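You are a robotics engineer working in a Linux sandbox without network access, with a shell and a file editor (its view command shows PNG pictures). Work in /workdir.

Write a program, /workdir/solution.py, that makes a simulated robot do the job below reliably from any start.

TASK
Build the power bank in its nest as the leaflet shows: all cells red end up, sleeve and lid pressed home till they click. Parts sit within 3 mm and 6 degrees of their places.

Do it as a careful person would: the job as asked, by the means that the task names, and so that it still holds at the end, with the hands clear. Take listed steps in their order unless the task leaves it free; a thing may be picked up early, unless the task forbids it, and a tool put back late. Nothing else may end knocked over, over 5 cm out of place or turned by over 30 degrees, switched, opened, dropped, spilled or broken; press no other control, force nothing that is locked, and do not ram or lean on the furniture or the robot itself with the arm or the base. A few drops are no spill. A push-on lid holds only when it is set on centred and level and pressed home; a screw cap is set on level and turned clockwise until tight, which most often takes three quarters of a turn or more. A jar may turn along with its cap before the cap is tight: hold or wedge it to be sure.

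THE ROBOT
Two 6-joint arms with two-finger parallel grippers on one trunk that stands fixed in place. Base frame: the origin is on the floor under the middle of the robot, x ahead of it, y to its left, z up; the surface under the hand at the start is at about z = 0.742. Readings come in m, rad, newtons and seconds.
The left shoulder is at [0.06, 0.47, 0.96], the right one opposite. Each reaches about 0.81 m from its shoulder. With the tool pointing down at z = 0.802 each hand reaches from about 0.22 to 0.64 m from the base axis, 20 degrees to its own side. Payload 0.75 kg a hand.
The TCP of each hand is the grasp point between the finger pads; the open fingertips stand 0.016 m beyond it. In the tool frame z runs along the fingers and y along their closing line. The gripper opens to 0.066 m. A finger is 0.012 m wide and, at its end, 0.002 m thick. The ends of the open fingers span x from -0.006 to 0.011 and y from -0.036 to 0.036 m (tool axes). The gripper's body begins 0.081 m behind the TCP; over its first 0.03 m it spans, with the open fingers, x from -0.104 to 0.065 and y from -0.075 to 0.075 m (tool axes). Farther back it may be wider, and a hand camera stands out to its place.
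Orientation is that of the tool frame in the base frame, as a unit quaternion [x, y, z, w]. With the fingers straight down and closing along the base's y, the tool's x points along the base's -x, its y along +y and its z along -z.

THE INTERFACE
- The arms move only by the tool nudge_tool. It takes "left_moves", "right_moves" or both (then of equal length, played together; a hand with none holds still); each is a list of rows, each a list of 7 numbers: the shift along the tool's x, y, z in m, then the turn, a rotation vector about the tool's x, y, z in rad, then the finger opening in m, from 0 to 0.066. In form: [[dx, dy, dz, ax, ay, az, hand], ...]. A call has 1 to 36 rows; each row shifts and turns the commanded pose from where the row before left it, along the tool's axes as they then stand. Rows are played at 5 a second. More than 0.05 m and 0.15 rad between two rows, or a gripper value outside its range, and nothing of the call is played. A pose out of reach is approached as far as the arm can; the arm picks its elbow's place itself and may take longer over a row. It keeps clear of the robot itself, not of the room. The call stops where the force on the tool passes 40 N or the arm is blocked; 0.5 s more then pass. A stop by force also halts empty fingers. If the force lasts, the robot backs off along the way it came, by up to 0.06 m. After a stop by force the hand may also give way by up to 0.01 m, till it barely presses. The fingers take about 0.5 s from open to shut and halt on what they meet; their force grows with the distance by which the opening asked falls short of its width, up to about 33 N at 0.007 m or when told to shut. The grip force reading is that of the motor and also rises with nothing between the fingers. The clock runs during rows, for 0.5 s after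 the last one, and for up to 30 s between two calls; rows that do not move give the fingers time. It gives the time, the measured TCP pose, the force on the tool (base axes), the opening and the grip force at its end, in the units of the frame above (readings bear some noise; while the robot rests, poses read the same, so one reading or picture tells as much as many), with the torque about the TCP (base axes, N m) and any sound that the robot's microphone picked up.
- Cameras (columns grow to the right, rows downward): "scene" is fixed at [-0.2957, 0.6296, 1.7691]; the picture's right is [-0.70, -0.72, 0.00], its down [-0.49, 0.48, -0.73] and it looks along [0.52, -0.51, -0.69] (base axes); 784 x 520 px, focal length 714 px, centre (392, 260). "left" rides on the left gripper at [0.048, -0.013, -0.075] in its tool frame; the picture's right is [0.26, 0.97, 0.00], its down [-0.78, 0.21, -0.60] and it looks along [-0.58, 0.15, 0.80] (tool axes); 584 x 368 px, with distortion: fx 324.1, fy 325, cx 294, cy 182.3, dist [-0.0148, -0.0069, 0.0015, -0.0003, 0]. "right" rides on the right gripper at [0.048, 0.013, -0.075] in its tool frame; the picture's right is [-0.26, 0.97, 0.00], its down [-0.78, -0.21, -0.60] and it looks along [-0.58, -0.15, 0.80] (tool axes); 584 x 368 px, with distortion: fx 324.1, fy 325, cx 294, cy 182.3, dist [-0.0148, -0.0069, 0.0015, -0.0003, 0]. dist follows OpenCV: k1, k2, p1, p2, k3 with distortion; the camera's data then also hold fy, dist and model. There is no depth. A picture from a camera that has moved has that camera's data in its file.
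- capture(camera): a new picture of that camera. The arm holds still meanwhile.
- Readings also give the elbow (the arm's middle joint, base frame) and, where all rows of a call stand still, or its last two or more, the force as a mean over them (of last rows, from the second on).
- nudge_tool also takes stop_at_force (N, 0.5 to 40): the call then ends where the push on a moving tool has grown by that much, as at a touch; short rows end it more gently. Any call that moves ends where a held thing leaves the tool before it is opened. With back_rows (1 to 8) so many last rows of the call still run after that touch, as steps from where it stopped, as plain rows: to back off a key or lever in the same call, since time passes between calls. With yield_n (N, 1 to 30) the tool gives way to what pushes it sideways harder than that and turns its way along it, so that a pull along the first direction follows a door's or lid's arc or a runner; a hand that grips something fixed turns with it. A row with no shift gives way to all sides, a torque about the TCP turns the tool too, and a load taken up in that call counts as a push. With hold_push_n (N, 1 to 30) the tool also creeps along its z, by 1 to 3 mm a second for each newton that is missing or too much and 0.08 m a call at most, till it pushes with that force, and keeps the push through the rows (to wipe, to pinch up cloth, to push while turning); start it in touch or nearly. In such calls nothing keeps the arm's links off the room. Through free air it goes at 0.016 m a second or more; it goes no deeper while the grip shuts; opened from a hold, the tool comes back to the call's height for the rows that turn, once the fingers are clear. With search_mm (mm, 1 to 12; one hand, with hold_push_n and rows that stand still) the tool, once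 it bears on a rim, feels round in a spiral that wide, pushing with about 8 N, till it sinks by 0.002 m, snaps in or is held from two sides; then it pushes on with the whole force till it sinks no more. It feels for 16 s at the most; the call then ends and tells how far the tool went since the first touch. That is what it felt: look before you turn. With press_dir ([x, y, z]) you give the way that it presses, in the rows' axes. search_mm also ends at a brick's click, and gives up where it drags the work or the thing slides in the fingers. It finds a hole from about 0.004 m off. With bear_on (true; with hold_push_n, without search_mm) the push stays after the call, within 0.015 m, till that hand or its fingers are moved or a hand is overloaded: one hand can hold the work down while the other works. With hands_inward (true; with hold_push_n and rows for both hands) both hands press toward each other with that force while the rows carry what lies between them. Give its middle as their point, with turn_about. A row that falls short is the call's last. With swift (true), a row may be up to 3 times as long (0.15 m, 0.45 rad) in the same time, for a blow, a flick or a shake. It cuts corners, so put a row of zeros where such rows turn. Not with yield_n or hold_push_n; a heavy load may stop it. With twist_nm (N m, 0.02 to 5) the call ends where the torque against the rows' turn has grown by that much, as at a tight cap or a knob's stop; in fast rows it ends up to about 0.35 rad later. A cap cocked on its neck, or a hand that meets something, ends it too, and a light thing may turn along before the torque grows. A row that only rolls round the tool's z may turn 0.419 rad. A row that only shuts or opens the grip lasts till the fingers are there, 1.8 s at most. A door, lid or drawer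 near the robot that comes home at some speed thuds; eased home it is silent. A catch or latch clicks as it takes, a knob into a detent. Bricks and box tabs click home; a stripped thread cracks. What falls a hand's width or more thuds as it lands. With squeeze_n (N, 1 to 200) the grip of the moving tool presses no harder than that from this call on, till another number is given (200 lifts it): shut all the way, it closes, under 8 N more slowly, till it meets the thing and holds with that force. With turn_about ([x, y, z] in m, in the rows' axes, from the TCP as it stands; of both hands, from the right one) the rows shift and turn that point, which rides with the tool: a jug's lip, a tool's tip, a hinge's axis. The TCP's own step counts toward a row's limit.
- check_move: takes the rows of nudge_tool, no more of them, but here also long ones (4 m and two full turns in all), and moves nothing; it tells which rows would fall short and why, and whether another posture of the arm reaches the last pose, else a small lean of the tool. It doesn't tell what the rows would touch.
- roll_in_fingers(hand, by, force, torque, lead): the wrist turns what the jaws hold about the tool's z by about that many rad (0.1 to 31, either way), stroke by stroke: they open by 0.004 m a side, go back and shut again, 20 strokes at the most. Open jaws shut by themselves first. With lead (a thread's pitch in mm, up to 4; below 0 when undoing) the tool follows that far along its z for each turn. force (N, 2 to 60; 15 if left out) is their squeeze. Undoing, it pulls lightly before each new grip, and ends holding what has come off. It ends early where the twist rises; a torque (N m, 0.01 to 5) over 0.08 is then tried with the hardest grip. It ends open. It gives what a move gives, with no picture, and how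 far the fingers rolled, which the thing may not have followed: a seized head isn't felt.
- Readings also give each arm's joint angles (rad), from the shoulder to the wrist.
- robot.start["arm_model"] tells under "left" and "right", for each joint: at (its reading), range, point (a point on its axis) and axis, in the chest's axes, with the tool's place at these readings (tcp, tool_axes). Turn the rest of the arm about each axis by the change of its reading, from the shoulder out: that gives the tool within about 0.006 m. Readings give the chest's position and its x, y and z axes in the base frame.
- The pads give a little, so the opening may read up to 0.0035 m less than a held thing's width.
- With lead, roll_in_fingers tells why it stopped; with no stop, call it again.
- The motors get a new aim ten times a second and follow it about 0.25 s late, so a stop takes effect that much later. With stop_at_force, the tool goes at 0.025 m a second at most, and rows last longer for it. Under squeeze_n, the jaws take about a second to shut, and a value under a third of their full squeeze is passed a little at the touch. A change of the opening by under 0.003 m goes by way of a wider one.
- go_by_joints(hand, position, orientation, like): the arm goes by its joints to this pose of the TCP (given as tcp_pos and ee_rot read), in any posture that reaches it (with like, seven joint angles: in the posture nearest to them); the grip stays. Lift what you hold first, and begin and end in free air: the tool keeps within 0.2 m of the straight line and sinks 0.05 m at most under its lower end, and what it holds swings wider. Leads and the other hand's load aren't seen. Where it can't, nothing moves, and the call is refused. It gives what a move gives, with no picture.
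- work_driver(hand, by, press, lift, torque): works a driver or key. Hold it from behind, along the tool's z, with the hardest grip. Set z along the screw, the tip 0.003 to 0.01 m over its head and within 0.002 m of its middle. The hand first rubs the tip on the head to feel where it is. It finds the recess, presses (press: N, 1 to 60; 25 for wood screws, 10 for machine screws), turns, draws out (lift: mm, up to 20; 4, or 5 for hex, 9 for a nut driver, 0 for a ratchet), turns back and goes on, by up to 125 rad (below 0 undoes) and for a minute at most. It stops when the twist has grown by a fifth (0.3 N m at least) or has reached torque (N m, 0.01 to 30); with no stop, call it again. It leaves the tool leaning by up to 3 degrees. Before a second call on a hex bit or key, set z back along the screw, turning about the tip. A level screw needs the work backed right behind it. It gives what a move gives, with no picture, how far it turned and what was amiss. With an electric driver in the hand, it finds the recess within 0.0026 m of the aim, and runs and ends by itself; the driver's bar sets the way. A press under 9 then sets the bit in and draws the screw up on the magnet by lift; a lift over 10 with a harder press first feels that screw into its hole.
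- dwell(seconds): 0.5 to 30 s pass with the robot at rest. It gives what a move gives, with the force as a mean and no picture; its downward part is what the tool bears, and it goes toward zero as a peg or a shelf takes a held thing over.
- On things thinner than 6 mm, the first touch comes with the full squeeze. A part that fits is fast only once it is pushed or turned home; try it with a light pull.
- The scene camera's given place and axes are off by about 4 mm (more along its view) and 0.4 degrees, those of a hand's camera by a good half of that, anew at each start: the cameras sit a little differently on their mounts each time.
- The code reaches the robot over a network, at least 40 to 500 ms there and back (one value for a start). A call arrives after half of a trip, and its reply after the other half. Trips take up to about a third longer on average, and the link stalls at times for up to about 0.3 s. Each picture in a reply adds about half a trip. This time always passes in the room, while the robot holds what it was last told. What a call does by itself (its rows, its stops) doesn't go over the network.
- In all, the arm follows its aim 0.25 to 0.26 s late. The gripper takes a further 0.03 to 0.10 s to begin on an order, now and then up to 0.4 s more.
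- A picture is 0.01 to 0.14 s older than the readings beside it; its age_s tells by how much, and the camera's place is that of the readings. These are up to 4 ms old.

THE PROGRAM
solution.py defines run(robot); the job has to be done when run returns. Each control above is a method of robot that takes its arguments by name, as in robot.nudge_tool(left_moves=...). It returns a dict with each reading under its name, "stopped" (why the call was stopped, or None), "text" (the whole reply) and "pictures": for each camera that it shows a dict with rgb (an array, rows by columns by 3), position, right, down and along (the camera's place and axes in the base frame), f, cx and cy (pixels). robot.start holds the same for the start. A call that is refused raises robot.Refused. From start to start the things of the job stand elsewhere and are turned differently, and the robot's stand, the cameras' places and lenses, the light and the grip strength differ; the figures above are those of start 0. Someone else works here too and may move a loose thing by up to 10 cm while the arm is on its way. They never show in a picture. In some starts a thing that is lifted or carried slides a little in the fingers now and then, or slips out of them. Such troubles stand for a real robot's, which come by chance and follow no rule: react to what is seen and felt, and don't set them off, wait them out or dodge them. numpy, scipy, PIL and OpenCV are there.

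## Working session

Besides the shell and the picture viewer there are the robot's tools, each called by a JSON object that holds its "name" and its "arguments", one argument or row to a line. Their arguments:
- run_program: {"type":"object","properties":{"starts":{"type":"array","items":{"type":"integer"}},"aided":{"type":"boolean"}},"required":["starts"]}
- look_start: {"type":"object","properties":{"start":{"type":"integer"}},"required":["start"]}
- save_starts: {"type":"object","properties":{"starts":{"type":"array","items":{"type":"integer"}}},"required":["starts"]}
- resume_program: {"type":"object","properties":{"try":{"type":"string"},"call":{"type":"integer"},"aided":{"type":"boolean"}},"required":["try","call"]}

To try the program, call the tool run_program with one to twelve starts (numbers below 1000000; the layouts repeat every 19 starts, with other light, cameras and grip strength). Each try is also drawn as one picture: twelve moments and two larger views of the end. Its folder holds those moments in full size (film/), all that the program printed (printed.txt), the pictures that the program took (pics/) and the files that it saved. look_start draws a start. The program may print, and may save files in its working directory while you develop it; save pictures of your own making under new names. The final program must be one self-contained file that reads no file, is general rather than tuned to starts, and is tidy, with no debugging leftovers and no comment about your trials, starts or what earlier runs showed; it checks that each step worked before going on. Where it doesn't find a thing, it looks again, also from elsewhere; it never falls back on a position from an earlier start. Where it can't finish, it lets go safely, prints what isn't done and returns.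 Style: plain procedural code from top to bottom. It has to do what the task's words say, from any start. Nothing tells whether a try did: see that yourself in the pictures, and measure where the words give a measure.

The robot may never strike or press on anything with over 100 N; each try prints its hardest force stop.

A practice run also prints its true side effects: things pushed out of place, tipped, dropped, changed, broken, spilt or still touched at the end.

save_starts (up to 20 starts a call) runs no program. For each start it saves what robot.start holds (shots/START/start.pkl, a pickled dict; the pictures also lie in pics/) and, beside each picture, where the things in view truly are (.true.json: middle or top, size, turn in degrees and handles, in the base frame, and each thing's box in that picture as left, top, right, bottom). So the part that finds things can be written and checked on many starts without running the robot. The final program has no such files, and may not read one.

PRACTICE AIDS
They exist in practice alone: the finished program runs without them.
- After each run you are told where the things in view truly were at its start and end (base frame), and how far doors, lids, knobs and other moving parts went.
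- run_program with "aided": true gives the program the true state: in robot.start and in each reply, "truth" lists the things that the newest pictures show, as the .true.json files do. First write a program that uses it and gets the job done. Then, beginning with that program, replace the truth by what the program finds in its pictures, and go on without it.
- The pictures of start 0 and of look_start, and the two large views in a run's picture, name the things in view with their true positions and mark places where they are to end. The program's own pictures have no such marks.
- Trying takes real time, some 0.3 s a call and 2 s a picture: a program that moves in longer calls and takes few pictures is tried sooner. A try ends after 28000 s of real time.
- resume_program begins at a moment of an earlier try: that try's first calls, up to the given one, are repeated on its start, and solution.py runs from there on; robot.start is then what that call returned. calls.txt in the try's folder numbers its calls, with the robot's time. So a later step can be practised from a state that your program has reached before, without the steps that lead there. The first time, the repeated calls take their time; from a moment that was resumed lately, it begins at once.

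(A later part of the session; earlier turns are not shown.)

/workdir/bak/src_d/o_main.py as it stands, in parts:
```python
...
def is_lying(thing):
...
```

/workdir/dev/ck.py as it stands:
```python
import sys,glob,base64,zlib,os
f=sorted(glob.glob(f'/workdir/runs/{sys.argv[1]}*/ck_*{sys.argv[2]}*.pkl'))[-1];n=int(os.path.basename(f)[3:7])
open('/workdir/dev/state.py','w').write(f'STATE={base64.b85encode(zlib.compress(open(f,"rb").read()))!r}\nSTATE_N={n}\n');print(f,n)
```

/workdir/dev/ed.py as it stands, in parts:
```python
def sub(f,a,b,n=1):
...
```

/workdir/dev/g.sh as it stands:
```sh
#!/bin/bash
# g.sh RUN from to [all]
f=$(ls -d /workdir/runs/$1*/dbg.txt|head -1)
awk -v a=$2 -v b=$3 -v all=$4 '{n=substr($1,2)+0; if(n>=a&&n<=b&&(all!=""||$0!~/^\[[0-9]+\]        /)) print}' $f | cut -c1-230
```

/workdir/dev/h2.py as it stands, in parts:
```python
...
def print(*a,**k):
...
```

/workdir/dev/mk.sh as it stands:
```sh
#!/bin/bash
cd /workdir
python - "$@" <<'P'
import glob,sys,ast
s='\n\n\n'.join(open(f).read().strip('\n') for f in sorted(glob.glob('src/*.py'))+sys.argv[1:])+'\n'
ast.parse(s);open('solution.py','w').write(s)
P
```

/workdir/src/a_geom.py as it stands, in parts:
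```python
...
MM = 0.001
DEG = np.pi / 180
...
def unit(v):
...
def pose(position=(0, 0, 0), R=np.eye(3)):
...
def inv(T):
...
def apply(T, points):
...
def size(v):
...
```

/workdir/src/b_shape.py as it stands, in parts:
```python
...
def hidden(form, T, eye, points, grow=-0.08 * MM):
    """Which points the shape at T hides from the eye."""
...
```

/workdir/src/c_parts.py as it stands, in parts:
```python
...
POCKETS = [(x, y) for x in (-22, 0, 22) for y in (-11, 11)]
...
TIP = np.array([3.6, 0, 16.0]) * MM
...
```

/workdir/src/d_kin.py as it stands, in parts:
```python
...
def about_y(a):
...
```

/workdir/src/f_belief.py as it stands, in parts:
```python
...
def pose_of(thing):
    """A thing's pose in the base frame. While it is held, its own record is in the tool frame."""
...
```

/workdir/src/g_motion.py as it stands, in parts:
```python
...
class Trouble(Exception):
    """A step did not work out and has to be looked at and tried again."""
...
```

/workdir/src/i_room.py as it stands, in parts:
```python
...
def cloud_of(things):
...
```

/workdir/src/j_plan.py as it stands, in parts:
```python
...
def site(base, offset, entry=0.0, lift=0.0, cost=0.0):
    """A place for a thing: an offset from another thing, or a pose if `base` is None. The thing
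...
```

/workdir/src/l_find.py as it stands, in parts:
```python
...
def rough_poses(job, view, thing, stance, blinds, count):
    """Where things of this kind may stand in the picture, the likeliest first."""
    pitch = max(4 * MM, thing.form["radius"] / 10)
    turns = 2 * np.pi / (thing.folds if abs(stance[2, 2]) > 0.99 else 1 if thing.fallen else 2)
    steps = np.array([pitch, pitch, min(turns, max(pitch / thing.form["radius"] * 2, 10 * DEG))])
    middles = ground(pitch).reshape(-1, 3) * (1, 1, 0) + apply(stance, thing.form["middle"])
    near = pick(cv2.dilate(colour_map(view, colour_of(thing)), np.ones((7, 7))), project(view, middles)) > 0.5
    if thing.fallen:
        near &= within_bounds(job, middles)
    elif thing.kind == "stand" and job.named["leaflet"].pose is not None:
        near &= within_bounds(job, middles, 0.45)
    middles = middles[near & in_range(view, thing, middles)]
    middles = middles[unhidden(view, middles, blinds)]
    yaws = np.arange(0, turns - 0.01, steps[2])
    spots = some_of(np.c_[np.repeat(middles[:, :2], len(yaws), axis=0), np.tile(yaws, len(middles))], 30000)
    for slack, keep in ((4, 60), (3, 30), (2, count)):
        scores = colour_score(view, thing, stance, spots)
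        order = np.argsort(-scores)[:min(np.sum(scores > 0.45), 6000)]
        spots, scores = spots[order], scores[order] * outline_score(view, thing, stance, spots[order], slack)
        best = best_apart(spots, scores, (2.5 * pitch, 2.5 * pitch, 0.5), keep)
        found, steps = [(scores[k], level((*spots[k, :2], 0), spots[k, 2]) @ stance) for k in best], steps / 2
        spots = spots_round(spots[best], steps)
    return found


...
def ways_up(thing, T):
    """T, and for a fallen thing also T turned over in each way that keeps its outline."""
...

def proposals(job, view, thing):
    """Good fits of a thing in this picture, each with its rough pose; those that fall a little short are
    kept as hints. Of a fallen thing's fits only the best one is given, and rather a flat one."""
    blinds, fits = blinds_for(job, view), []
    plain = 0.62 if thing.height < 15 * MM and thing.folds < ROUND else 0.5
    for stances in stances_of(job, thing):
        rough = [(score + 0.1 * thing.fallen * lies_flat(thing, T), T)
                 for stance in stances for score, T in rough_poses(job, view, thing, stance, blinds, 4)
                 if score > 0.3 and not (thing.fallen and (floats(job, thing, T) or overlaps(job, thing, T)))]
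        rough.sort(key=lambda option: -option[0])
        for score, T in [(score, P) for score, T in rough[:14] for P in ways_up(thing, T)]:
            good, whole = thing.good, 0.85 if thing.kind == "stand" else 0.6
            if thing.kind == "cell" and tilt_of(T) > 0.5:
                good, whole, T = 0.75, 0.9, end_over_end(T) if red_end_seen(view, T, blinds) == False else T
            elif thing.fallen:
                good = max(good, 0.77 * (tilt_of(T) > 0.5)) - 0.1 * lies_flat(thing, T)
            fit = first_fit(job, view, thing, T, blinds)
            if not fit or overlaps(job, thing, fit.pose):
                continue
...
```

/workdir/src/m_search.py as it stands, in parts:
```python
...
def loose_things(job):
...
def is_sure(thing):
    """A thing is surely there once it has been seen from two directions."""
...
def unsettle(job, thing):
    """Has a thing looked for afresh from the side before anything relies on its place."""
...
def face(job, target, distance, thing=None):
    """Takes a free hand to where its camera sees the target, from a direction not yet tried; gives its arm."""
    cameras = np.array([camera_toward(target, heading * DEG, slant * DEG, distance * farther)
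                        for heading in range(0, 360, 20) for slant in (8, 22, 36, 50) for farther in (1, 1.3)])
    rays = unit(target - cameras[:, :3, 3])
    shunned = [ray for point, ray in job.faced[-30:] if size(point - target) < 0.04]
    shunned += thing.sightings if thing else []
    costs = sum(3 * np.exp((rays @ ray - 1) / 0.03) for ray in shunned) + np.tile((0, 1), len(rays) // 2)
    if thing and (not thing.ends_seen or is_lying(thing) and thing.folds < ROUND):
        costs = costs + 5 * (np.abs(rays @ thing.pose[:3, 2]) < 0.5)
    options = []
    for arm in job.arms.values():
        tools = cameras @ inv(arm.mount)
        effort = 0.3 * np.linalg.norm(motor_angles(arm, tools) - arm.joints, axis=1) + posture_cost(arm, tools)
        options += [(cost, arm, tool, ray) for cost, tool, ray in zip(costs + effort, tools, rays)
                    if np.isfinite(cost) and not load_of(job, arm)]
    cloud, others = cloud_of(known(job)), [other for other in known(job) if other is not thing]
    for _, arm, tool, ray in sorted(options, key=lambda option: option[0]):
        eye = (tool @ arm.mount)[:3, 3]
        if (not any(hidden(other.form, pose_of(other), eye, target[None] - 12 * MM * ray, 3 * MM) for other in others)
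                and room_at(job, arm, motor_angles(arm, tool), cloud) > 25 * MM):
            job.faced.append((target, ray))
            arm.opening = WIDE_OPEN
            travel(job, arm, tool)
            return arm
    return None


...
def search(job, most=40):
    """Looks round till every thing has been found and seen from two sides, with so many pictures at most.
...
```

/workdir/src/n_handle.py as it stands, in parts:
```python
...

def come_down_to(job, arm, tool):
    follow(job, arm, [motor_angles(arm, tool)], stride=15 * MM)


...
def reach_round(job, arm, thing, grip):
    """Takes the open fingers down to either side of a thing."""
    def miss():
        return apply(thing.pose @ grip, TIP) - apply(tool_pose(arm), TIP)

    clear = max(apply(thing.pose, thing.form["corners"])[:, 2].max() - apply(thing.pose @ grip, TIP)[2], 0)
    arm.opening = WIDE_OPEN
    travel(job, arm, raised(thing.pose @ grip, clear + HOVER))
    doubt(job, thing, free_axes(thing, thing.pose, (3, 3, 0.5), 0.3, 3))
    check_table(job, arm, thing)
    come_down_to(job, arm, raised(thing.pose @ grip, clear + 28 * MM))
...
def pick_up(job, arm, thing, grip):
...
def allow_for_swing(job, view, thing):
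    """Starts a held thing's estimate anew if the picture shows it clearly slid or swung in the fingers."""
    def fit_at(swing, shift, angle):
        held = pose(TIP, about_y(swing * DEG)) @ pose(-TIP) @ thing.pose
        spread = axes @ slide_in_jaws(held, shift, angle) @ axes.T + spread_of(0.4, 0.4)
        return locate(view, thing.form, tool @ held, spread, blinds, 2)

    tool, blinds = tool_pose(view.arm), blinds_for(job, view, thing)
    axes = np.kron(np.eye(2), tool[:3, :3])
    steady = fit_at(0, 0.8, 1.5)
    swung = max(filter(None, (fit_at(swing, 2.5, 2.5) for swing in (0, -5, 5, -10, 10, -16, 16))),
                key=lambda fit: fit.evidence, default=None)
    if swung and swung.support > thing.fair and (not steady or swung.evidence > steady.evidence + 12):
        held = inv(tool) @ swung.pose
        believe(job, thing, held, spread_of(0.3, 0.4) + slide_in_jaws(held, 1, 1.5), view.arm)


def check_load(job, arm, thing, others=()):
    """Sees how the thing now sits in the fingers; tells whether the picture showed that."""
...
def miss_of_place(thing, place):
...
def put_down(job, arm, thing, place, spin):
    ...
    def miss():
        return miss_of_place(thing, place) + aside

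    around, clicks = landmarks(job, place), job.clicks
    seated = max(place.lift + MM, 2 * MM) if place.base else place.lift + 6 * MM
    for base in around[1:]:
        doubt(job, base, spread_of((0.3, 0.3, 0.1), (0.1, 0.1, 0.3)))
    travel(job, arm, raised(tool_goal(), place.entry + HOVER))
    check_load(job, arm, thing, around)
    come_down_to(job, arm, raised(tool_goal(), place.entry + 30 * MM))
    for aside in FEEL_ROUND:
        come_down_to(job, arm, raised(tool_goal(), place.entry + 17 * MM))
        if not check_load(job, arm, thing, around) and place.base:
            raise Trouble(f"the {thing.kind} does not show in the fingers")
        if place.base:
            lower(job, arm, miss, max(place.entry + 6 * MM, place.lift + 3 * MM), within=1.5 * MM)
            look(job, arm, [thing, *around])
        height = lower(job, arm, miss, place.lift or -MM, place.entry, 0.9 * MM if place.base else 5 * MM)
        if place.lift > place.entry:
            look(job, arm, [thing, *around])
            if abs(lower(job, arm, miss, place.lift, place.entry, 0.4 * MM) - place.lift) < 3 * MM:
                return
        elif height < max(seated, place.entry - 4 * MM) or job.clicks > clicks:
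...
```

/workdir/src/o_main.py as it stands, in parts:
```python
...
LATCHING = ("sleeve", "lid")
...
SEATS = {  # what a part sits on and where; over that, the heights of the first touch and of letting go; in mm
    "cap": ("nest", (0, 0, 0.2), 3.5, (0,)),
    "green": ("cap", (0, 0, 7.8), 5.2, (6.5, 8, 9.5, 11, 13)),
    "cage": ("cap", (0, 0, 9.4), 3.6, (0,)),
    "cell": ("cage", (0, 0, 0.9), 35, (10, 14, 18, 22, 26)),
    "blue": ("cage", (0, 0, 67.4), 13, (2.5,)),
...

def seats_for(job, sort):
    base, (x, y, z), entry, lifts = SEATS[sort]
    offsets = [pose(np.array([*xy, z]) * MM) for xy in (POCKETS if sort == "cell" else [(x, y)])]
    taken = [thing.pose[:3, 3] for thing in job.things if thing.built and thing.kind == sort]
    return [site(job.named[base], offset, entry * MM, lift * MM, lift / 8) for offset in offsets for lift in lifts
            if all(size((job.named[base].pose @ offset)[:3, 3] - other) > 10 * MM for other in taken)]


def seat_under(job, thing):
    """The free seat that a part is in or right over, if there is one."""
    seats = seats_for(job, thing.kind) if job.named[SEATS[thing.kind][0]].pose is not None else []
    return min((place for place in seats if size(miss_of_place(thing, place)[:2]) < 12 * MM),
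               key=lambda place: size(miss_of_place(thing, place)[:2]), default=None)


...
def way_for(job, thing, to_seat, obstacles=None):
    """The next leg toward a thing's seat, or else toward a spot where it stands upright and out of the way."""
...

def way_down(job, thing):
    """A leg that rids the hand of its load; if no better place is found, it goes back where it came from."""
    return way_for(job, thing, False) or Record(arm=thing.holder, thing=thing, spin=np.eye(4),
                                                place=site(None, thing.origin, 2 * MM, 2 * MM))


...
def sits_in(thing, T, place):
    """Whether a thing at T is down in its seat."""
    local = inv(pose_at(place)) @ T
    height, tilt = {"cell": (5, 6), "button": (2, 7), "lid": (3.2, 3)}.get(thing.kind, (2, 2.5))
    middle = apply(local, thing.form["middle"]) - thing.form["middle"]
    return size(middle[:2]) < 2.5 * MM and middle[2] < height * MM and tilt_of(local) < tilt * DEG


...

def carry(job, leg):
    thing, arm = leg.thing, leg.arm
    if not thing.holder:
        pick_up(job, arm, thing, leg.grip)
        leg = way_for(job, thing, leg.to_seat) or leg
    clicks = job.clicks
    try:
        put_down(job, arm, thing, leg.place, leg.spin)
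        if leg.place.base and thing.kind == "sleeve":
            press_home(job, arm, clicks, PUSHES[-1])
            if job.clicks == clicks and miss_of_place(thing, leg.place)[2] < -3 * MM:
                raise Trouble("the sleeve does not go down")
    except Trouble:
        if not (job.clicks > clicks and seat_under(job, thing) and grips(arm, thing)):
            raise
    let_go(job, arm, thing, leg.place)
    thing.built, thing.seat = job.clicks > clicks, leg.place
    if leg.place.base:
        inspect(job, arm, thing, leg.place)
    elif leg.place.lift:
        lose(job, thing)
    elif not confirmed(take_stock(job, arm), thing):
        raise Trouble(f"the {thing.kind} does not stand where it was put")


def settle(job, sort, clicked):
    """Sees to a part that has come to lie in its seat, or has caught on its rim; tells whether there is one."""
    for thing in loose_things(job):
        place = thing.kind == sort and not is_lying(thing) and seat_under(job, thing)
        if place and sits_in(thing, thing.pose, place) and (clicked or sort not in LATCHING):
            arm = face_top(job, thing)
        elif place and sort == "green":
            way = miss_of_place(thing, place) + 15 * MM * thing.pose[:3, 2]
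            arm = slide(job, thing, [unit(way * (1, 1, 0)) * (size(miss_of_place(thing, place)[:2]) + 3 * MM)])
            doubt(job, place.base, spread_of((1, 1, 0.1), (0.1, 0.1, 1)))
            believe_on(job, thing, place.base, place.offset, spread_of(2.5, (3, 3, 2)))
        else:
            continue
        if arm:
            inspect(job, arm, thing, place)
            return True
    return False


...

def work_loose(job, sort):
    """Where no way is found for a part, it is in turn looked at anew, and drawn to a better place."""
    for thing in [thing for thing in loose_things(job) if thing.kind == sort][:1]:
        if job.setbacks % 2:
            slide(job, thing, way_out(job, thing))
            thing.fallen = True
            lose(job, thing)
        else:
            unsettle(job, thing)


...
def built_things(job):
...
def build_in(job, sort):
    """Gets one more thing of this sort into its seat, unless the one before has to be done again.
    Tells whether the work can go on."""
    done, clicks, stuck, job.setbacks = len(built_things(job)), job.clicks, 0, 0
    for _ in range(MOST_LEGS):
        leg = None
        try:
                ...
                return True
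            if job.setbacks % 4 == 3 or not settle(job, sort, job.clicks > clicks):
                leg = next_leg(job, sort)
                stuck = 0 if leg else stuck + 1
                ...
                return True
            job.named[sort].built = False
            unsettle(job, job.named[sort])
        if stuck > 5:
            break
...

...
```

```bash
cd /workdir; cat src/i_room.py; sed -n 1,196p src/e_vision.py | grep -n "^def \|\"\"\"" ; grep -n "^def " src/b_shape.py src/a_geom.py
```

```text
# ----------------------------------------------------------------------------
# Room: how near the hand comes to things, and paths that keep clear of them.
# ----------------------------------------------------------------------------

CRUISE = TABLE + 120 * MM


def cloud_of(things):
    return np.vstack([np.zeros((0, 3))] + [apply(thing.pose, thing.cloud) for thing in things if not thing.holder])


def load_of(job, arm):
    return next((thing for thing in job.things if thing.holder is arm), None)


def on_its_side(thing):
    """Whether the jaws close along a thing's z instead of its y, because it has come to stand on a long side."""
    return thing.folds < ROUND and abs(thing.pose[1, 2] if thing.holder else thing.pose[2, 1]) > 0.7


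def width_of(thing):
    return thing.height if on_its_side(thing) else thing.width


def bodies_at(job, arm, tool, opening):
    """The shapes that move with the tool, each with its pose."""
    load = load_of(job, arm)
    gap = width_of(load) if load else opening
    return [(HAND, tool), (jaws_shape(round(gap / MM)), tool)] + ([(load.form, tool @ load.pose)] if load else [])


def lowest_of(bodies):
    return min(apply(T, form["corners"])[:, 2].min() for form, T in bodies)


@lru_cache(64)
def hand_outline(gap):
    """Points along the edges of the hand and its fingers."""
    edges = [corners[[a, b]] for corners in HAND["solids"] + jaws_shape(gap)["solids"]
             for face in ConvexHull(corners).simplices for a, b in itertools.combinations(face, 2)]
    points = np.vstack([np.linspace(a, b, int(size(b - a) / (8 * MM)) + 2) for a, b in edges])
    return points[np.unique(np.floor(points / (5 * MM)), axis=0, return_index=True)[1]]


def room_to_fixtures(arm, joints, opening):
    """The hand's room to the wall behind the leaflet and to the robot's own deck. The controller
    keeps off the deck by its readings, with a margin, so the pose as it is read counts as well."""
    points = hand_outline(round(opening / MM))
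    true, read = apply(tool_pose(arm, joints), points), apply(tool_at(arm.hand, joints), points)
    return min(arm.fence - true[:, 0].max(), distance_to(DECK, np.eye(4), true) + 4 * MM,
               distance_to(DECK, np.eye(4), read) - 2 * MM)


def room_at(job, arm, joints, cloud):
    bodies = bodies_at(job, arm, tool_pose(arm, joints), arm.opening)
    return min(lowest_of(bodies) - TABLE, room_to_fixtures(arm, joints, arm.opening),
               *(distance_to(form, T, cloud) for form, T in bodies))


def room_along(job, arm, start, end, cloud):
    steps = int(np.abs(end - start) @ (30, 30, 25, 10, 10, 6)) + 2
    return min(room_at(job, arm, joints, cloud) for joints in np.linspace(start, end, steps)[1:])


def ways_out(job, arm, joints):
    """Postures near these joints with the hand at cruising height or above, more and more drawn in."""
    postures = []
    for drawn_in, extra in ((0, 0), (0.3, 0.02), (0, 0.07), (0.7, 0.06), (1.2, 0.1)):
        q = np.clip(joints + drawn_in * np.array([0, -0.6, 1, 0, -0.3, 0]), LOWEST + 0.1, HIGHEST - 0.1)
        q[4] = max(q[4], min(joints[4], 0.25))
        while q[1] > -1 and lowest_of(bodies_at(job, arm, tool_pose(arm, q), arm.opening)) < CRUISE + extra:
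            q[1] -= 0.03
        postures.append(q)
    return postures


def path_to(job, arm, end):
    """Waypoints to the motor angles `end`: the first path with ample room, or else the roomiest."""
    start, cloud = arm.joints, cloud_of(known(job))
    enough = min(20 * MM, 0.8 * room_at(job, arm, start, cloud), 0.8 * room_at(job, arm, end, cloud))
    if np.abs(end - start).max() < 0.25 and room_along(job, arm, start, end, cloud) >= enough:
        return [end]
    outs = [(q, room_along(job, arm, start, q, cloud)) for q in ways_out(job, arm, start)]
    ins = [(q, room_along(job, arm, q, end, cloud)) for q in ways_out(job, arm, end)]
    best, most = None, -np.inf
    for i, k in sorted(itertools.product(range(len(outs)), repeat=2), key=sum):
        room = min(outs[i][1], ins[k][1])
        if room > most:
            room = min(room, room_along(job, arm, outs[i][0], ins[k][0], cloud) - 5 * MM)
        if room > most:
            best, most = [outs[i][0], ins[k][0], end], room
        if most >= enough:
            break
    if most < min(0, enough):
        raise Trouble("there is no free path")
    return best


def park_joints(arm):
    side = 1 if arm.hand == "left" else -1
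    return np.array([-0.1 * side, -0.55, 2.25, 0, 1.3, 0])


def move_to(job, arm, joints):
    if np.isnan(joints).any():
        raise Trouble("the place is out of reach")
    if not arm.aim_known:
        name_aim(job, arm, slack_aim(arm))
    follow(job, arm, path_to(job, arm, joints), rest=1)


def park(job, arm):
    if size(arm.joints - park_joints(arm)) > 0.2:
        move_to(job, arm, park_joints(arm))


def travel(job, arm, tool):
    """Takes the tool to a pose in free air, with the other arm out of the way."""
    for other in job.arms.values():
        if other is not arm:
            park(job, other)
    move_to(job, arm, motor_angles(arm, tool))
    name_aim(job, arm, arm.aim)


def rise(job, arm, height):
    """Straight up, as far as the arm's reach allows."""
    tool = tool_pose(arm)
    path = motor_angles(arm, np.array([raised(tool, h) for h in np.linspace(0, height, 5)[1:]]))
    follow(job, arm, [joints for joints in path if joints[2] > ELBOW_CRANK + 0.1], stride=12 * MM, rest=1)


def get_clear(job, arm):
    """Straight up till the hand and its load have room on all sides."""
    for _ in range(5):
        if room_at(job, arm, arm.joints, cloud_of(known(job))) > 8 * MM:
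            break
        rise(job, arm, 25 * MM)
9:def view_of(picture):
10:    """A picture with its lens. Edges are measured in linear light, where blur does not shift them."""
22:def project(view, points):
32:def in_picture(view, pixels, border=4):
37:def sample(image, pixels):
43:def pick(image, pixels, *layer):
44:    """The values of the nearest pixels."""
49:def unhidden(view, points, blinds):
50:    """Which points lie in the picture and behind none of the blinds: (shape, pose, growth)."""
64:def visible_edges(view, form, T, blinds):
65:    """The shape's edge rows that the camera can see, and their share of all that face it. On a shape
66:    that stands on edge or is seen edge on, either side of an edge may be the brighter."""
75:def outline(view, rows, T):
76:    """Edge rows in the picture: pixels, inward normals, and the pixels' motion per step of the pose."""
88:def nearest_edges(view, pixels, normal, inside, reach):
89:    """For each pixel: how far along its normal the best edge lies, and how distinct it is (0 to 1)."""
106:def evidence_maps(view, slack):
107:    """Per bearing, how surely an edge that brightens that way lies within `slack` pixels of each pixel."""
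131:def likely_poses(view, rows, T, spread, count):
132:    """Scores a grid of poses within the covariance `spread` of T; gives the best as (score, pose)."""
158:def refine(view, form, start, T, spread, blinds, reaches=(3.5, 2.5, 2.0, 1.5)):
159:    """Fits a shape from `start`, held near T by the covariance `spread`; None if too little of it shows.
162:    many more it bears out than not (evidence), and its knowledge of the pose as a matrix and a gradient."""
185:def locate(view, form, T, spread, blinds, tries=3):
186:    """The best fit of a shape that is expected at T with the covariance `spread`, or None."""
src/b_shape.py:11:def rim(x, y, length, width, radius, z, inside=EITHER, weight=1.0):
src/b_shape.py:34:def ring(x, y, diameter, z, inside=EITHER, weight=1.0):
src/b_shape.py:38:def hull(corners):
src/b_shape.py:45:def solid(x, y, length, width, radius, z0, z1):
src/b_shape.py:55:def line(start, end, inward, inside=EITHER, weight=1.0):
src/b_shape.py:63:def walls(length, width, thickness, z0, z1, radius=0.0):
src/b_shape.py:72:def flanks(x, y, length, width, radius, z0, z1, inside=EITHER, weight=1.0):
src/b_shape.py:77:def underside(pieces):
src/b_shape.py:82:def cloud_on(form):
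src/b_shape.py:94:def shape(pieces):
src/b_shape.py:107:def edges_seen_from(form, eye):
src/b_shape.py:128:def resting(form, R):
src/b_shape.py:133:def hidden(form, T, eye, points, grow=-0.08 * MM):
src/b_shape.py:145:def distance_to(form, T, points, most=30 * MM):
src/a_geom.py:30:def unit(v):
src/a_geom.py:35:def turn(rotvec):
src/a_geom.py:39:def rotvec_of(R):
src/a_geom.py:43:def pose(position=(0, 0, 0), R=np.eye(3)):
src/a_geom.py:49:def level(position, yaw=0.0):
src/a_geom.py:53:def inv(T):
src/a_geom.py:57:def apply(T, points):
src/a_geom.py:61:def moved(T, step):
src/a_geom.py:67:def raised(T, height):
src/a_geom.py:74:def step_between(A, B):
src/a_geom.py:78:def yaw_of(T):
src/a_geom.py:82:def tilt_of(T):
src/a_geom.py:86:def wrap(angle):
src/a_geom.py:90:def size(v):
src/a_geom.py:94:def some_of(rows, count):
```

```bash
cd /workdir; python dev/show.py 072_start139 "[124,125,127,129,130,134]" 3 520; sed -n 125,196p src/e_vision.py
```

```text
        maps = np.array([cv2.GaussianBlur(cv2.dilate(m, disc), (0, 0), 0.6 * slack) for m in view.evidence[0]])
        maps[:, (0, -1)] = maps[:, :, (0, -1)] = 0
        view.evidence[slack] = np.r_[maps, np.maximum(maps, np.roll(maps, BEARINGS // 2, axis=0))]
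    return view.evidence[slack]


def likely_poses(view, rows, T, spread, count):
    """Scores a grid of poses within the covariance `spread` of T; gives the best as (score, pose)."""
    rows = some_of(rows, 90)
    pixels, normal, motion = outline(view, rows, T)
    root = np.linalg.cholesky(spread + 1e-12 * np.eye(6))
    across = np.einsum("ni,nij->nj", normal, motion) @ root
    _, sway, ways = np.linalg.svd(across / np.sqrt(len(rows)), full_matrices=False)
    pitch = 1.2
    while np.prod(2 * np.round(2.6 * sway / pitch) + 1) > 12000:
        pitch *= 1.15
    axes = [np.arange(-n, n + 1) * pitch / max(s, 1e-9) for s, n in zip(sway, np.round(2.6 * sway / pitch))]
    grid = np.stack(np.meshgrid(*axes), axis=-1).reshape(-1, len(axes))
    grid = grid[(grid * grid).sum(axis=1) < 3.3 ** 2]
    steps = grid @ ways @ root.T
    maps = evidence_maps(view, int(min(round(pitch), 5)))
    bearing = np.arctan2(normal[:, 1], normal[:, 0]) + np.pi * (rows[:, 9] == DARKER)
    layer = np.round(bearing * BEARINGS / (2 * np.pi)).astype(int) % BEARINGS + BEARINGS * (rows[:, 9] == EITHER)
    evidence = pick(maps, pixels + np.tensordot(steps, motion, (1, 2)), layer)
    score = evidence @ rows[:, 10] / (255 * rows[:, 10].sum()) - 0.004 * (grid * grid).sum(axis=1)
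    best = []
    while len(best) < count and score.max() > 0:
        k = score.argmax()
        best.append((score[k], moved(T, steps[k])))
        score[np.linalg.norm((grid - grid[k]) * sway, axis=1) < 2.1 * pitch] = 0
    return best


def refine(view, form, start, T, spread, blinds, reaches=(3.5, 2.5, 2.0, 1.5)):
    """Fits a shape from `start`, held near T by the covariance `spread`; None if too little of it shows.

    The answer gives the pose, the share of the visible edges that the picture bears out (support), how
    many more it bears out than not (evidence), and its knowledge of the pose as a matrix and a gradient."""
    hold, fitted = np.linalg.inv(spread + 1e-12 * np.eye(6)), start
    for i, reach in enumerate(reaches):
        if i % 2 == 0:
            rows, shown = visible_edges(view, form, fitted, blinds)
        if len(rows) < 12:
            return None
        pixels, normal, motion = outline(view, rows, fitted)
        offset, distinct = nearest_edges(view, pixels, normal, rows[:, 9], reach)
        J, step = np.einsum("ni,nij->nj", normal, motion), np.zeros(6)
        for scale in (reach, reach / 2, reach / 3):
            weight = distinct * rows[:, 10] / (1 + ((offset - J @ step) / scale) ** 2) ** 2
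            weight /= 0.25 ** 2 + 0.04 ** 2 * weight.sum()
            knowledge = J.T @ (J * weight[:, None])
            step = np.linalg.solve(knowledge + hold, J.T @ (weight * offset) + hold @ step_between(fitted, T))
        fitted, miss = moved(fitted, step), offset - J @ step
    borne = np.minimum(distinct / 0.2, 1) / (1 + (miss / 0.7) ** 4)
    away = step_between(T, fitted)
    return Record(pose=fitted, support=borne @ rows[:, 10] / rows[:, 10].sum(), shown=shown,
                  evidence=(2 * borne - 1) @ rows[:, 10], knowledge=knowledge,
                  gradient=J.T @ (weight * miss), surprise=np.sqrt(away @ hold @ away))


def locate(view, form, T, spread, blinds, tries=3):
    """The best fit of a shape that is expected at T with the covariance `spread`, or None."""
    rows, _ = visible_edges(view, form, T, blinds)
    if len(rows) < 12:
        return None
    _, normal, motion = outline(view, rows, T)
    J = np.einsum("ni,nij->nj", normal, motion)
    starts = [T]
    if np.einsum("ni,ij,nj->", J, spread, J) / len(J) > 1.2 ** 2:
        starts += [start for _, start in likely_poses(view, rows, T, spread, tries)]
    fits = [refine(view, form, start, T, spread, blinds) for start in starts]
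    return max(filter(None, fits), key=lambda fit: fit.support - 0.004 * fit.surprise ** 2, default=None)
```

View /workdir/v/a.png

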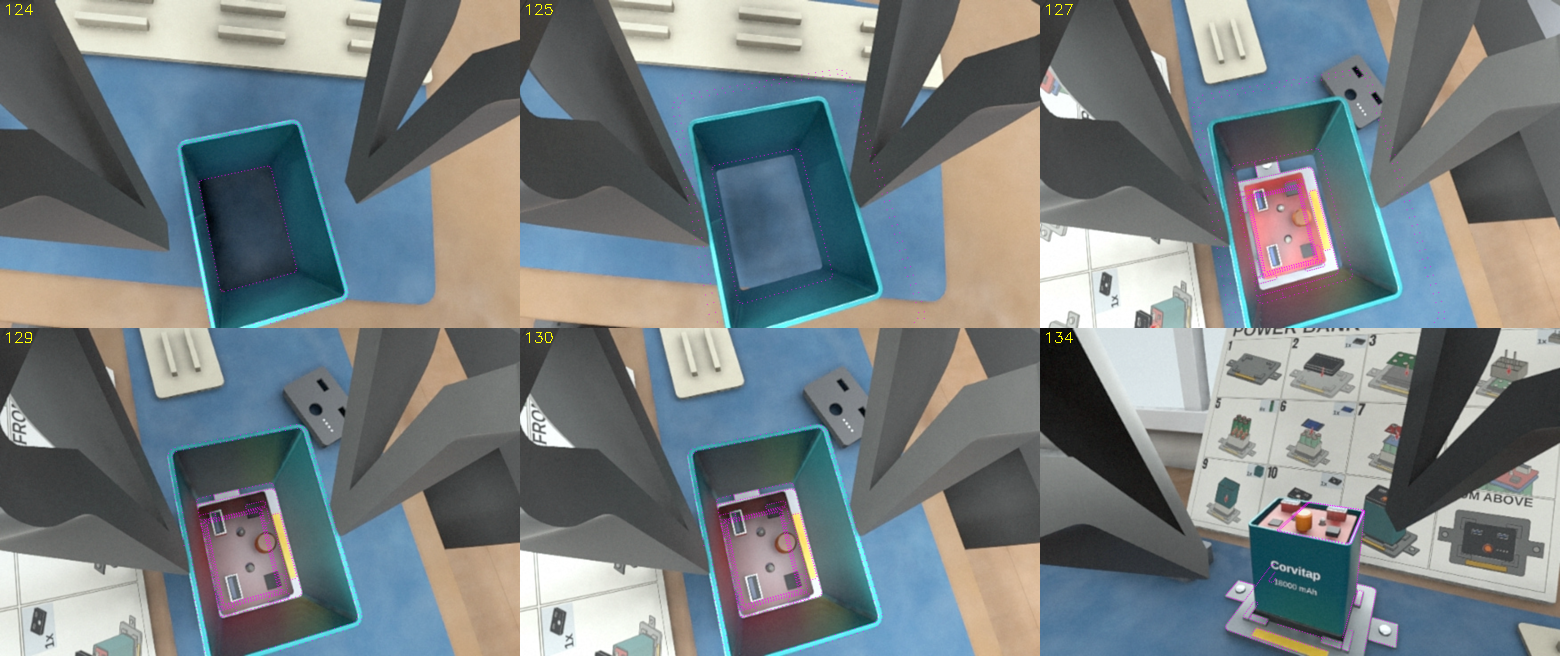

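```bash
cd /workdir; python - <<'P'
import glob,re
n=0;tot=0
for f in sorted(glob.glob('runs/0[5-7]*/dbg.txt')):
    L=[l.rstrip() for l in open(f) if not re.match(r'\[\d+\]        ',l)]
    cur=None
    seq=[]
    for l in L:
        if '] == ' in l:
            if cur and 'FF' in ''.join(seq): print(f.split('/')[1],cur[:60],''.join(seq),sup);n+=1
            cur=l;seq=[];sup=[];tot+=1
        m=re.search(r'load ([\d.]+)/([\d.]+) (True|False)',l)
        if m: seq.append(m[3][0]);sup.append(m[1])
        if '  held ' in l and 'gap' in l: seq.append('|')
print(n,tot)
P
dev/g.sh 072_start139 773 781 all
```

```text
062_start113 [772] == sleeve at 457.8 -381.4 781.1 yaw 120 tilt 0 right f FF| ['0.28', '0.35']
072_start139 [748] == sleeve at 322.1 -330.7 781.5 yaw 18 tilt 0 right fi FF|FFTT ['0.31', '0.43', '0.43', '0.43', '0.86', '0.87']
2 877
[773]   look129r: nest? 0.53/0.4/0.0
[773]     load 0.86/0.8 True
[774]     load 0.87/0.8 True
[774]   look130r: sleeve 0.87/0.8/0.0 nest? 0.80/0.1/0.0
[774]        1.2 3.4 -75.9 p -2.4 s 8.0  2.0 -10.3 1.6
[775]        0.6 1.7 -67.6 p -2.7 s 8.0  2.9 -14.1 8.3
[776]        0.1 1.1 -59.7 p -2.6 s 8.0  3.4 -9.1 -1.0
[777]        -0.4 0.4 -52.5 p -1.7 s 7.7  3.8 -9.8 3.0
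[778]        -0.3 0.4 -44.9 p -1.7 s 7.6  4.5 -9.7 3.0
[779]        0.3 -0.4 -38.6 p -0.4 s 6.3  3.2 -7.8 3.7
[780]    STOP stopped in row 1 (right hand): the held thing left the tool; the commanded pose is now the measured one | t: 1018.4 left_tcp_pos: [0.2748, 0.448, 1.0097] left_ee_rot: [0.049, 0.996, -0.003, 0.069] left_wrist_force: [
[780] !! Setback: the right arm did not get there (stopped in row 1 (right hand): the held thing left the tool; the commanded pose is now the measured one).
[780]   face 454.1 -2.4 798.1 sleeve None
[780]   face 454.1 -2.4 798.1 sleeve None
[780]   face 454.1 -2.4 798.1 sleeve None
[780]   LOSE sleeve at 454.1 -2.4 798.1 yaw -91 tilt 1
```

```bash
cd /workdir; cp -r src bak/src_k; cat dev/ed.py; python - <<'P'
import sys; sys.path.insert(0,'dev')
from ed import sub
sub('src/m_search.py','''    """Takes a free hand to where its camera sees the target, from a direction not yet tried; gives its arm."""
''','''    """Takes a free hand to where its camera sees the target, from a direction not yet tried and, if
    there is one, with nothing in the line of sight; gives its arm."""
''')
sub('src/m_search.py','''    for _, arm, tool, ray in sorted(options, key=lambda option: option[0]):
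        eye = (tool @ arm.mount)[:3, 3]
        if (not any(hidden(other.form, pose_of(other), eye, target[None] - 12 * MM * ray, 3 * MM) for other in others)
''','''    options.sort(key=lambda option: option[0])
    for blinds, (_, arm, tool, ray) in itertools.product([others, []] if thing else [others], options):
        eye = (tool @ arm.mount)[:3, 3]
        if (not any(hidden(other.form, pose_of(other), eye, target[None] - 12 * MM * ray, 3 * MM) for other in blinds)
''')
sub('src/n_handle.py','''    def fit_at(swing, shift, angle):
        held = pose(TIP, about_y(swing * DEG)) @ pose(-TIP) @ thing.pose
''','''    def fit_at(swing, sunk, shift, angle):
        held = pose(TIP - sunk * unit(tool[2, :3] * (1, 0, 1)), about_y(swing * DEG)) @ pose(-TIP) @ thing.pose
''')
sub('src/n_handle.py','''    steady = fit_at(0, 0.8, 1.5)
    swung = max(filter(None, (fit_at(swing, 2.5, 2.5) for swing in (0, -5, 5, -10, 10, -16, 16))),
                key=lambda fit: fit.evidence, default=None)
''','''    steady, guesses = fit_at(0, 0, 0.8, 1.5), [(swing, 0) for swing in (0, -5, 5, -10, 10, -16, 16)]
    if not steady or steady.support < thing.good:
        guesses += [(0, sunk) for sunk in np.arange(8 * MM, thing.height / 2, 8 * MM)]
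    swung = max(filter(None, (fit_at(*guess, 2.5, 2.5) for guess in guesses)),
                key=lambda fit: fit.evidence, default=None)
''')
sub('src/n_handle.py','''    def miss():
        return miss_of_place(thing, place) + aside

''','''    def miss():
        return miss_of_place(thing, place) + aside

    def check():
        if not check_load(job, arm, thing, around) and place.base:
            raise Trouble(f"the {thing.kind} does not show in the fingers")

''')
sub('src/n_handle.py','''    check_load(job, arm, thing, around)
    come_down_to''','''    check()
    come_down_to''')
sub('src/n_handle.py','''17 * MM))
        if not check_load(job, arm, thing, around) and place.base:
            raise Trouble(f"the {thing.kind} does not show in the fingers")
''','''17 * MM))
        check()
''')
sub('src/o_main.py','''def way_down(job, thing):
    """A leg that rids the hand of its load; if no better place is found, it goes back where it came from."""
    return way_for(job, thing, False) or Record(arm=thing.holder, thing=thing, spin=np.eye(4),
                                                place=site(None, thing.origin, 2 * MM, 2 * MM))
''','''def way_back(thing):
    """The leg that puts a held thing back where it came from."""
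    return Record(arm=thing.holder, thing=thing, spin=np.eye(4), place=site(None, thing.origin, 2 * MM, 2 * MM))


def way_down(job, thing):
    return way_for(job, thing, False) or way_back(thing)
''')
sub('src/o_main.py','''    height, tilt = {"cell": (5, 6), "button": (2, 7), "lid": (3.2, 3)}.get(thing.kind, (2, 2.5))
''','''    height, tilt = {"cell": (5, 6), "button": (2, 7), "sleeve": (8, 3), "lid": (3.2, 3)}.get(thing.kind, (2, 2.5))
''')
sub('src/o_main.py','''def carry(job, leg):
    thing, arm = leg.thing, leg.arm
    if not thing.holder:
        pick_up(job, arm, thing, leg.grip)
        leg = way_for(job, thing, leg.to_seat) or leg
''','''def hangs_by_its_rim(thing):
    """Whether a tall part has slid so far down in the fingers that they are about to lose it."""
    return thing.kind in ("cage", "sleeve") and not thing.lay and apply(inv(thing.pose), TIP)[2] > thing.height - 6 * MM


def carry(job, leg):
    thing, arm = leg.thing, leg.arm
    if not thing.holder:
        pick_up(job, arm, thing, leg.grip)
        leg = way_back(thing) if hangs_by_its_rim(thing) else way_for(job, thing, leg.to_seat) or leg
''')
sub('src/o_main.py','''def settle(job, sort, clicked):
    """Sees to a part that has come to lie in its seat, or has caught on its rim; tells whether there is one."""
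    for thing in loose_things(job):
        place = thing.kind == sort and not is_lying(thing) and seat_under(job, thing)
        if place and sits_in(thing, thing.pose, place) and (clicked or sort not in LATCHING):
''','''def settle(job, sort):
    """Sees to a part that has come to lie in its seat, or has caught on its rim; tells whether there is one."""
    for thing in loose_things(job):
        place = thing.kind == sort and not is_lying(thing) and seat_under(job, thing)
        if place and sits_in(thing, thing.pose, place):
''')
sub('src/o_main.py','''    done, clicks, stuck, job.setbacks = len(built_things(job)), job.clicks, 0, 0
''','''    done, clicks, stuck, jammed, job.setbacks = len(built_things(job)), job.clicks, 0, False, 0
''')
sub('src/o_main.py','''            if job.setbacks % 4 == 3 or not settle(job, sort, job.clicks > clicks):
''','''            if job.setbacks % 4 == 3 or jammed and job.clicks == clicks or not settle(job, sort):
''')
sub('src/o_main.py','''            job.named[sort].built = False
            unsettle(job, job.named[sort])
''','''            job.named[sort].built, jammed = False, True
            unsettle(job, job.named[sort])
''')
sub('src/o_main.py','''def work_loose(job, sort):
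    """Where no way is found for a part, it is in turn looked at anew, and drawn to a better place."""
    for thing in [thing for thing in loose_things(job) if thing.kind == sort][:1]:
        if job.setbacks % 2:
''','''def is_threaded(job, thing):
    """Whether something that is built in reaches well into a thing, and would be dragged along with it."""
    local, margin = apply(inv(thing.pose), cloud_of(built_things(job))), np.array([4, 4, 0]) * MM
    return ((local > thing.form["low"] + margin) & (local < thing.form["high"] - margin)).all(axis=1).any()


def work_loose(job, sort):
    """Where no way is found for a part, it is in turn looked at anew, and drawn to a better place."""
    for thing in [thing for thing in loose_things(job) if thing.kind == sort][:1]:
        if job.setbacks % 2 and is_sure(thing) and not is_threaded(job, thing):
''')
P
grep -n "SEATS\|LATCHING\|POCKETS" src/*.py
```

```text
def sub(f,a,b,n=1):
    f='/workdir/src/'+f if not f.startswith(('/','dev','src')) else f
    s=open(f).read();assert s.count(a)>=1,(f,a);open(f,'w').write(s.replace(a,b) if n==0 else s.replace(a,b,n))
src/c_parts.py:7:POCKETS = [(x, y) for x in (-22, 0, 22) for y in (-11, 11)]
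src/c_parts.py:49:    for x, y in POCKETS:
src/c_parts.py:58:    for x, y in POCKETS:
src/c_parts.py:76:    for x, y in POCKETS:
src/o_main.py:6:LATCHING = ("sleeve", "lid")
src/o_main.py:9:SEATS = {  # what a part sits on and where; over that, the heights of the first touch and of letting go; in mm
src/o_main.py:49:    base, (x, y, z), entry, lifts = SEATS[sort]
src/o_main.py:50:    offsets = [pose(np.array([*xy, z]) * MM) for xy in (POCKETS if sort == "cell" else [(x, y)])]
src/o_main.py:58:    seats = seats_for(job, thing.kind) if job.named[SEATS[thing.kind][0]].pose is not None else []
src/o_main.py:449:    if not left and job.clicks - job.pops < len(LATCHING):
```

```bash
cd /workdir; python - <<'P'
import sys,re; sys.path.insert(0,'dev')
from ed import sub
s=open('src/o_main.py').read()
a=s.index('SEATS = {');b=s.index('}\n',a)+2
seats=s[a:b];s=s[:a]+s[b:]
a=s.index('def seats_for');b=s.index('def seat_under')
s=s[:a]+'''def seats_for(job, sort):
    base, _, entry, lifts = SEATS[sort]
    return [site(job.named[base], offset, entry * MM, lift * MM, lift / 8)
            for offset in free_seats(job, sort) for lift in lifts]


'''+s[b:]
s=s.replace('''    seats = seats_for(job, thing.kind) if job.named[SEATS[thing.kind][0]].pose is not None else []
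    return min((place for place in seats if size(miss_of_place(thing, place)[:2]) < 12 * MM),
''','''    return min((place for place in seats_for(job, thing.kind) if size(miss_of_place(thing, place)[:2]) < 12 * MM),
''')
open('src/o_main.py','w').write(s)
c=open('src/c_parts.py').read().rstrip('\n')+'\n'+seats
open('src/c_parts.py','w').write(c)
sub('src/l_find.py','''def proposals(job, view, thing):
''','''def free_seats(job, sort):
    """The seats that wait for a part of this sort, as offsets from what it is to sit on."""
    base, (x, y, z) = job.named[SEATS[sort][0]], SEATS[sort][1]
    if base.pose is None or base.width and not base.built:
        return []
    offsets = [pose(np.array([*xy, z]) * MM) for xy in (POCKETS if sort == "cell" else [(x, y)])]
    taken = [apply(inv(base.pose), thing.pose[:3, 3]) for thing in job.things if thing.built and thing.kind == sort]
    return [offset for offset in offsets if all(size(offset[:3, 3] - point) > 10 * MM for point in taken)]


def proposals(job, view, thing):
''')
sub('src/l_find.py','''    kept as hints. Of a fallen thing's fits only the best one is given, and rather a flat one."""
''','''    kept as hints. A fallen thing may also be in its seat; only its best fit is given, and rather a flat one."""
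''')
sub('src/l_find.py','''        rough.sort(key=lambda option: -option[0])
''','''        if thing.fallen:
            rough += [(0.6, job.named[SEATS[thing.kind][0]].pose @ offset) for offset in free_seats(job, thing.kind)]
        rough.sort(key=lambda option: -option[0])
''')
P
grep -n "seats_for\|fallen" src/*.py | grep -v "^src/l_find" ; cat dev/ckl.py
```

```text
src/j_plan.py:51:    """Grips from all round, for a part that has fallen over."""
src/m_search.py:22:    job.unseen = np.maximum(job.unseen * (0.25 if thing.fallen or is_sure(thing) else 1), 0.1 + near)
src/m_search.py:145:    A part that stays missing is taken to have fallen. The cell stand is only in the way, so it is looked
src/m_search.py:149:            thing.fallen |= count == 14 and thing.pose is None and thing.width > 0
src/o_main.py:20:        job.things.append(Record(name=name, kind=sort, pose=None, holder=None, built=False, fallen=False,
src/o_main.py:37:def seats_for(job, sort):
src/o_main.py:45:    return min((place for place in seats_for(job, thing.kind) if size(miss_of_place(thing, place)[:2]) < 12 * MM),
src/o_main.py:80:    """Places where a part that has fallen over is let go leaning, so that it falls upright."""
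src/o_main.py:101:    goals, spots = (seats_for(job, thing.kind), upright + lying) if to_seat else (upright, lying)
src/o_main.py:310:            thing.fallen = True
src/o_main.py:321:            thing.fallen, place = True, seat_under(job, thing)
src/o_main.py:361:    top.built, top.fallen = False, True
import sys;sys.path.insert(0,'/workdir/dev')
from lib import *
import time
def loadck(f):
    job=pickle.load(open(f,'rb'))
    vars(job).setdefault('popped',False)
    for t in job.things: vars(t).update(vars(KINDS.get(t.kind) or kind(leaflet_shape(),'pale')))
    return job
def why(job,t,top=8):
    grips,gc=grips_of(t);spins=spins_of(t);cloud=cloud_of(o for o in known(job) if o is not t)
    for arm in job.arms.values():
        tools=(t.pose@spins@grips[:,None]).reshape(-1,4,4);pc=posture_cost(arm,tools);pa=posture_cost(arm,raised(tools,HOVER))
        ok=np.flatnonzero(np.isfinite(pc+pa));print(arm.hand,'reachable',len(ok),'of',len(tools),'(without hover)',np.isfinite(pc).sum())
        rows=[]
        for i in ok:
            tool=tools[i];op=opening_for(t,4*MM);jaws=jaws_shape(round(op/MM));q=motor_angles(arm,tool)
            r=(room_to_fixtures(arm,q,op),lowest_of([(jaws,tool)])-TABLE+2*MM,distance_to(HAND,tool,np.r_[cloud,apply(t.pose,t.cloud)])-3*MM,distance_to(jaws,tool,cloud))
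            rows.append((min(r),i,r))
        for m,i,r in sorted(rows,reverse=True)[:top]:
            tool=tools[i];near=min((o for o in known(job) if o is not t),key=lambda o:min(distance_to(f,tool,cloud_of([o])) for f in (HAND,jaws_shape(round(op/MM)))))
            print('  ',np.round(np.array(r)*1e3,1),'cost %.1f'%pc[i],'z',np.round(tool[:3,2],2),'x',np.round(tool[:3,0],2),'tip',np.round(apply(inv(t.pose)@tool,TIP)*1e3),near.name)
```

```bash
cd /workdir; python - <<'P'
import sys,re; sys.path.insert(0,'dev')
from ed import sub
sub('src/l_find.py','''        if thing.fallen:
            rough += [(0.6, job.named[SEATS[thing.kind][0]].pose @ offset) for offset in free_seats(job, thing.kind)]
        rough.sort(key=lambda option: -option[0])
        for score, T in [(score, P) for score, T in rough[:14] for P in ways_up(thing, T)]:
''','''        rough = sorted(rough, key=lambda option: -option[0])[:14]
        if thing.fallen:
            rough += [(0.3, job.named[SEATS[thing.kind][0]].pose @ offset) for offset in free_seats(job, thing.kind)]
        for score, T in [(score, P) for score, T in rough for P in ways_up(thing, T)]:
''')
P
ls runs/072_start139/ck_07* runs/072_start139/ck_08*; python dev/ck.py 072_start139 0748; dev/mk.sh dev/h2.py dev/state.py; cat dev/lib.py | head -40
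```

```text
runs/072_start139/ck_0748.pkl
runs/072_start139/ck_0780.pkl
runs/072_start139/ck_0886.pkl
/workdir/runs/072_start139/ck_0748.pkl 748
import glob,pickle,json,time,sys,os
for _f in sorted(glob.glob('/workdir/src/*.py')): exec(compile(open(_f).read(),_f,'exec'))
sys.path.insert(0,'/workdir/dev')
from mont import mont
np.set_printoptions(precision=2,suppress=True,linewidth=200)
SC=np.repeat([MM,DEG],3)
def overlay(view,items,blinds=(),S=3,box=None,pad=12,px=520,gamma=0.8):
    im=cv2.resize((255*(view.rgb[:,:,::-1]/255)**gamma).astype('u1'),None,fx=S,fy=S,interpolation=cv2.INTER_CUBIC);U=[]
    for form,T in items:
        rows,_=visible_edges(view,form,T,[(f,t,0) for f,t in items if t is not T]+list(blinds));u=project(view,apply(T,rows[:,:3]))
        for p in u: cv2.circle(im,tuple(np.round(((p+.5)*S-.5)*8).astype(int)),9,(255,0,255),-1,cv2.LINE_AA,3)
        U.append(u)
    if box=='all': return cv2.resize(im,None,fx=px/im.shape[1],fy=px/im.shape[1],interpolation=cv2.INTER_AREA)[::-1,::-1].copy()
    U=np.vstack(U)
    if box is None: c=(U.min(0)+U.max(0))/2;r=np.ptp(U,axis=0).max()/2+pad
    else: c,r=np.array(box[:2]),box[2]
    A=np.array([[-1,0,(c[0]+r)*S],[0,-1,(c[1]+r)*S]])*(px/(2*r*S))
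    return cv2.warpAffine(im,A,(px,px),flags=cv2.INTER_AREA)
def bundle(build,par,free,views,Ts,iters=6,R=2.0):
    par=dict(par)
    for it in range(iters):
        form=build(par);forms=[build({**par,k:par[k]+1e-2}) for k in free]
        N=len(free)+6*len(views);H=np.eye(N)*1e-2;b=np.zeros(N);rs=[]
        for i,(v,T) in enumerate(zip(views,Ts)):
            eye=v.pose[:3,3];E=edges_seen_from(form,apply(inv(T),eye));P=apply(T,E[:,:3])
            ok=~hidden(form,T,eye,P)&unhidden(v,P,getattr(v,'blinds',()))
            u,n,mo=outline(v,E[ok],T)
            off,w=nearest_edges(v,u,n,E[ok,9],R);w=w*E[ok,10]/(1+(off/(R/3))**2)**2
            J=np.zeros((ok.sum(),N))
            for j,f in enumerate(forms):
                E2=edges_seen_from(f,apply(inv(T),eye))
                if len(E2)==len(E): J[:,j]=((project(v,apply(T,E2[ok,:3]))-u)*n).sum(1)/1e-2
            J[:,len(free)+6*i:][:,:6]=np.einsum('ni,nij->nj',n,mo)
            H+=J.T@(J*w[:,None]);b+=J.T@(w*off);rs.append(np.sqrt((w*off**2).sum()/w.sum()))
        x=np.linalg.solve(H,b)
        for j,k in enumerate(free): par[k]+=x[j]
        Ts=[moved(T,x[len(free)+6*i:][:6]) for i,T in enumerate(Ts)]
    sd=np.sqrt(np.diag(np.linalg.inv(H)))*0.3
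    print(', '.join(f'{k}={par[k]:.2f}'+(f'({sd[j]:.2f})' if sd[j]>.08 else '') for j,k in enumerate(free)),'rms',np.round(np.mean(rs),2))
    return par,Ts
```

{"name": "resume_program", "arguments": {
  "try": "runs/072_start139",
  "call": 748
}}

```text
start 139: the program ran to its end; ended at 1200 s after 177 calls; force stops 0; side effects: none; picture: runs/073_start139/film.png
truly, at the start (base frame, m): bottom cap middle [0.381, 0.144, 0.749], turned -37.0 degrees; green contact board middle [0.464, -0.216, 0.756], turned -87.0 degrees; cell cage middle [0.37, 0.306, 0.782], turned 65.0 degrees; cell middle [0.297, 0.27, 0.774], turned -86.0 degrees; cell middle [0.632, 0.286, 0.772], turned 39.0 degrees; cell middle [0.465, 0.265, 0.779], turned -10.0 degrees; cell middle [0.465, 0.225, 0.779], turned 30.0 degrees; cell middle [0.465, 0.185, 0.779], turned 70.0 degrees; cell middle [0.325, 0.064, 0.774], turned -103.0 degrees; blue contact board middle [0.47, -0.316, 0.759], turned -87.0 degrees; red control board middle [0.476, -0.415, 0.76], turned -87.0 degrees; power button middle [0.357, -0.002, 0.748], turned 52.0 degrees; sleeve middle [0.321, -0.328, 0.781], turned -161.0 degrees; port lid middle [0.333, -0.127, 0.749], turned 110.0 degrees; cell stand middle [0.465, 0.245, 0.753], turned -90.0 degrees; board rest middle [0.47, -0.316, 0.748], turned -87.0 degrees
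truly, at the end (base frame, m): red control board middle [0.45, 0.0, 0.836], turned -90.0 degrees; power button middle [0.438, -0.001, 0.84], turned 35.0 degrees; sleeve middle [0.45, 0.0, 0.795], turned 90.0 degrees; port lid middle [0.45, 0.0, 0.837], turned -90.0 degrees; charger middle [0.293, -0.675, 0.753], turned -90.0 degrees; board rest middle [0.47, -0.316, 0.748], turned -87.0 degrees; boxed phone middle [0.17, -0.675, 0.75], turned -88.0 degrees; cable box middle [0.39, -0.675, 0.749], turned -92.0 degrees; cell stand middle [0.463, 0.246, 0.753], turned -90.0 degrees
left []
sleeve sleeve <snap> [red -0.8 -0.6] lid P <snap> | calls 925 views 27 cpu 18 MB 200
```

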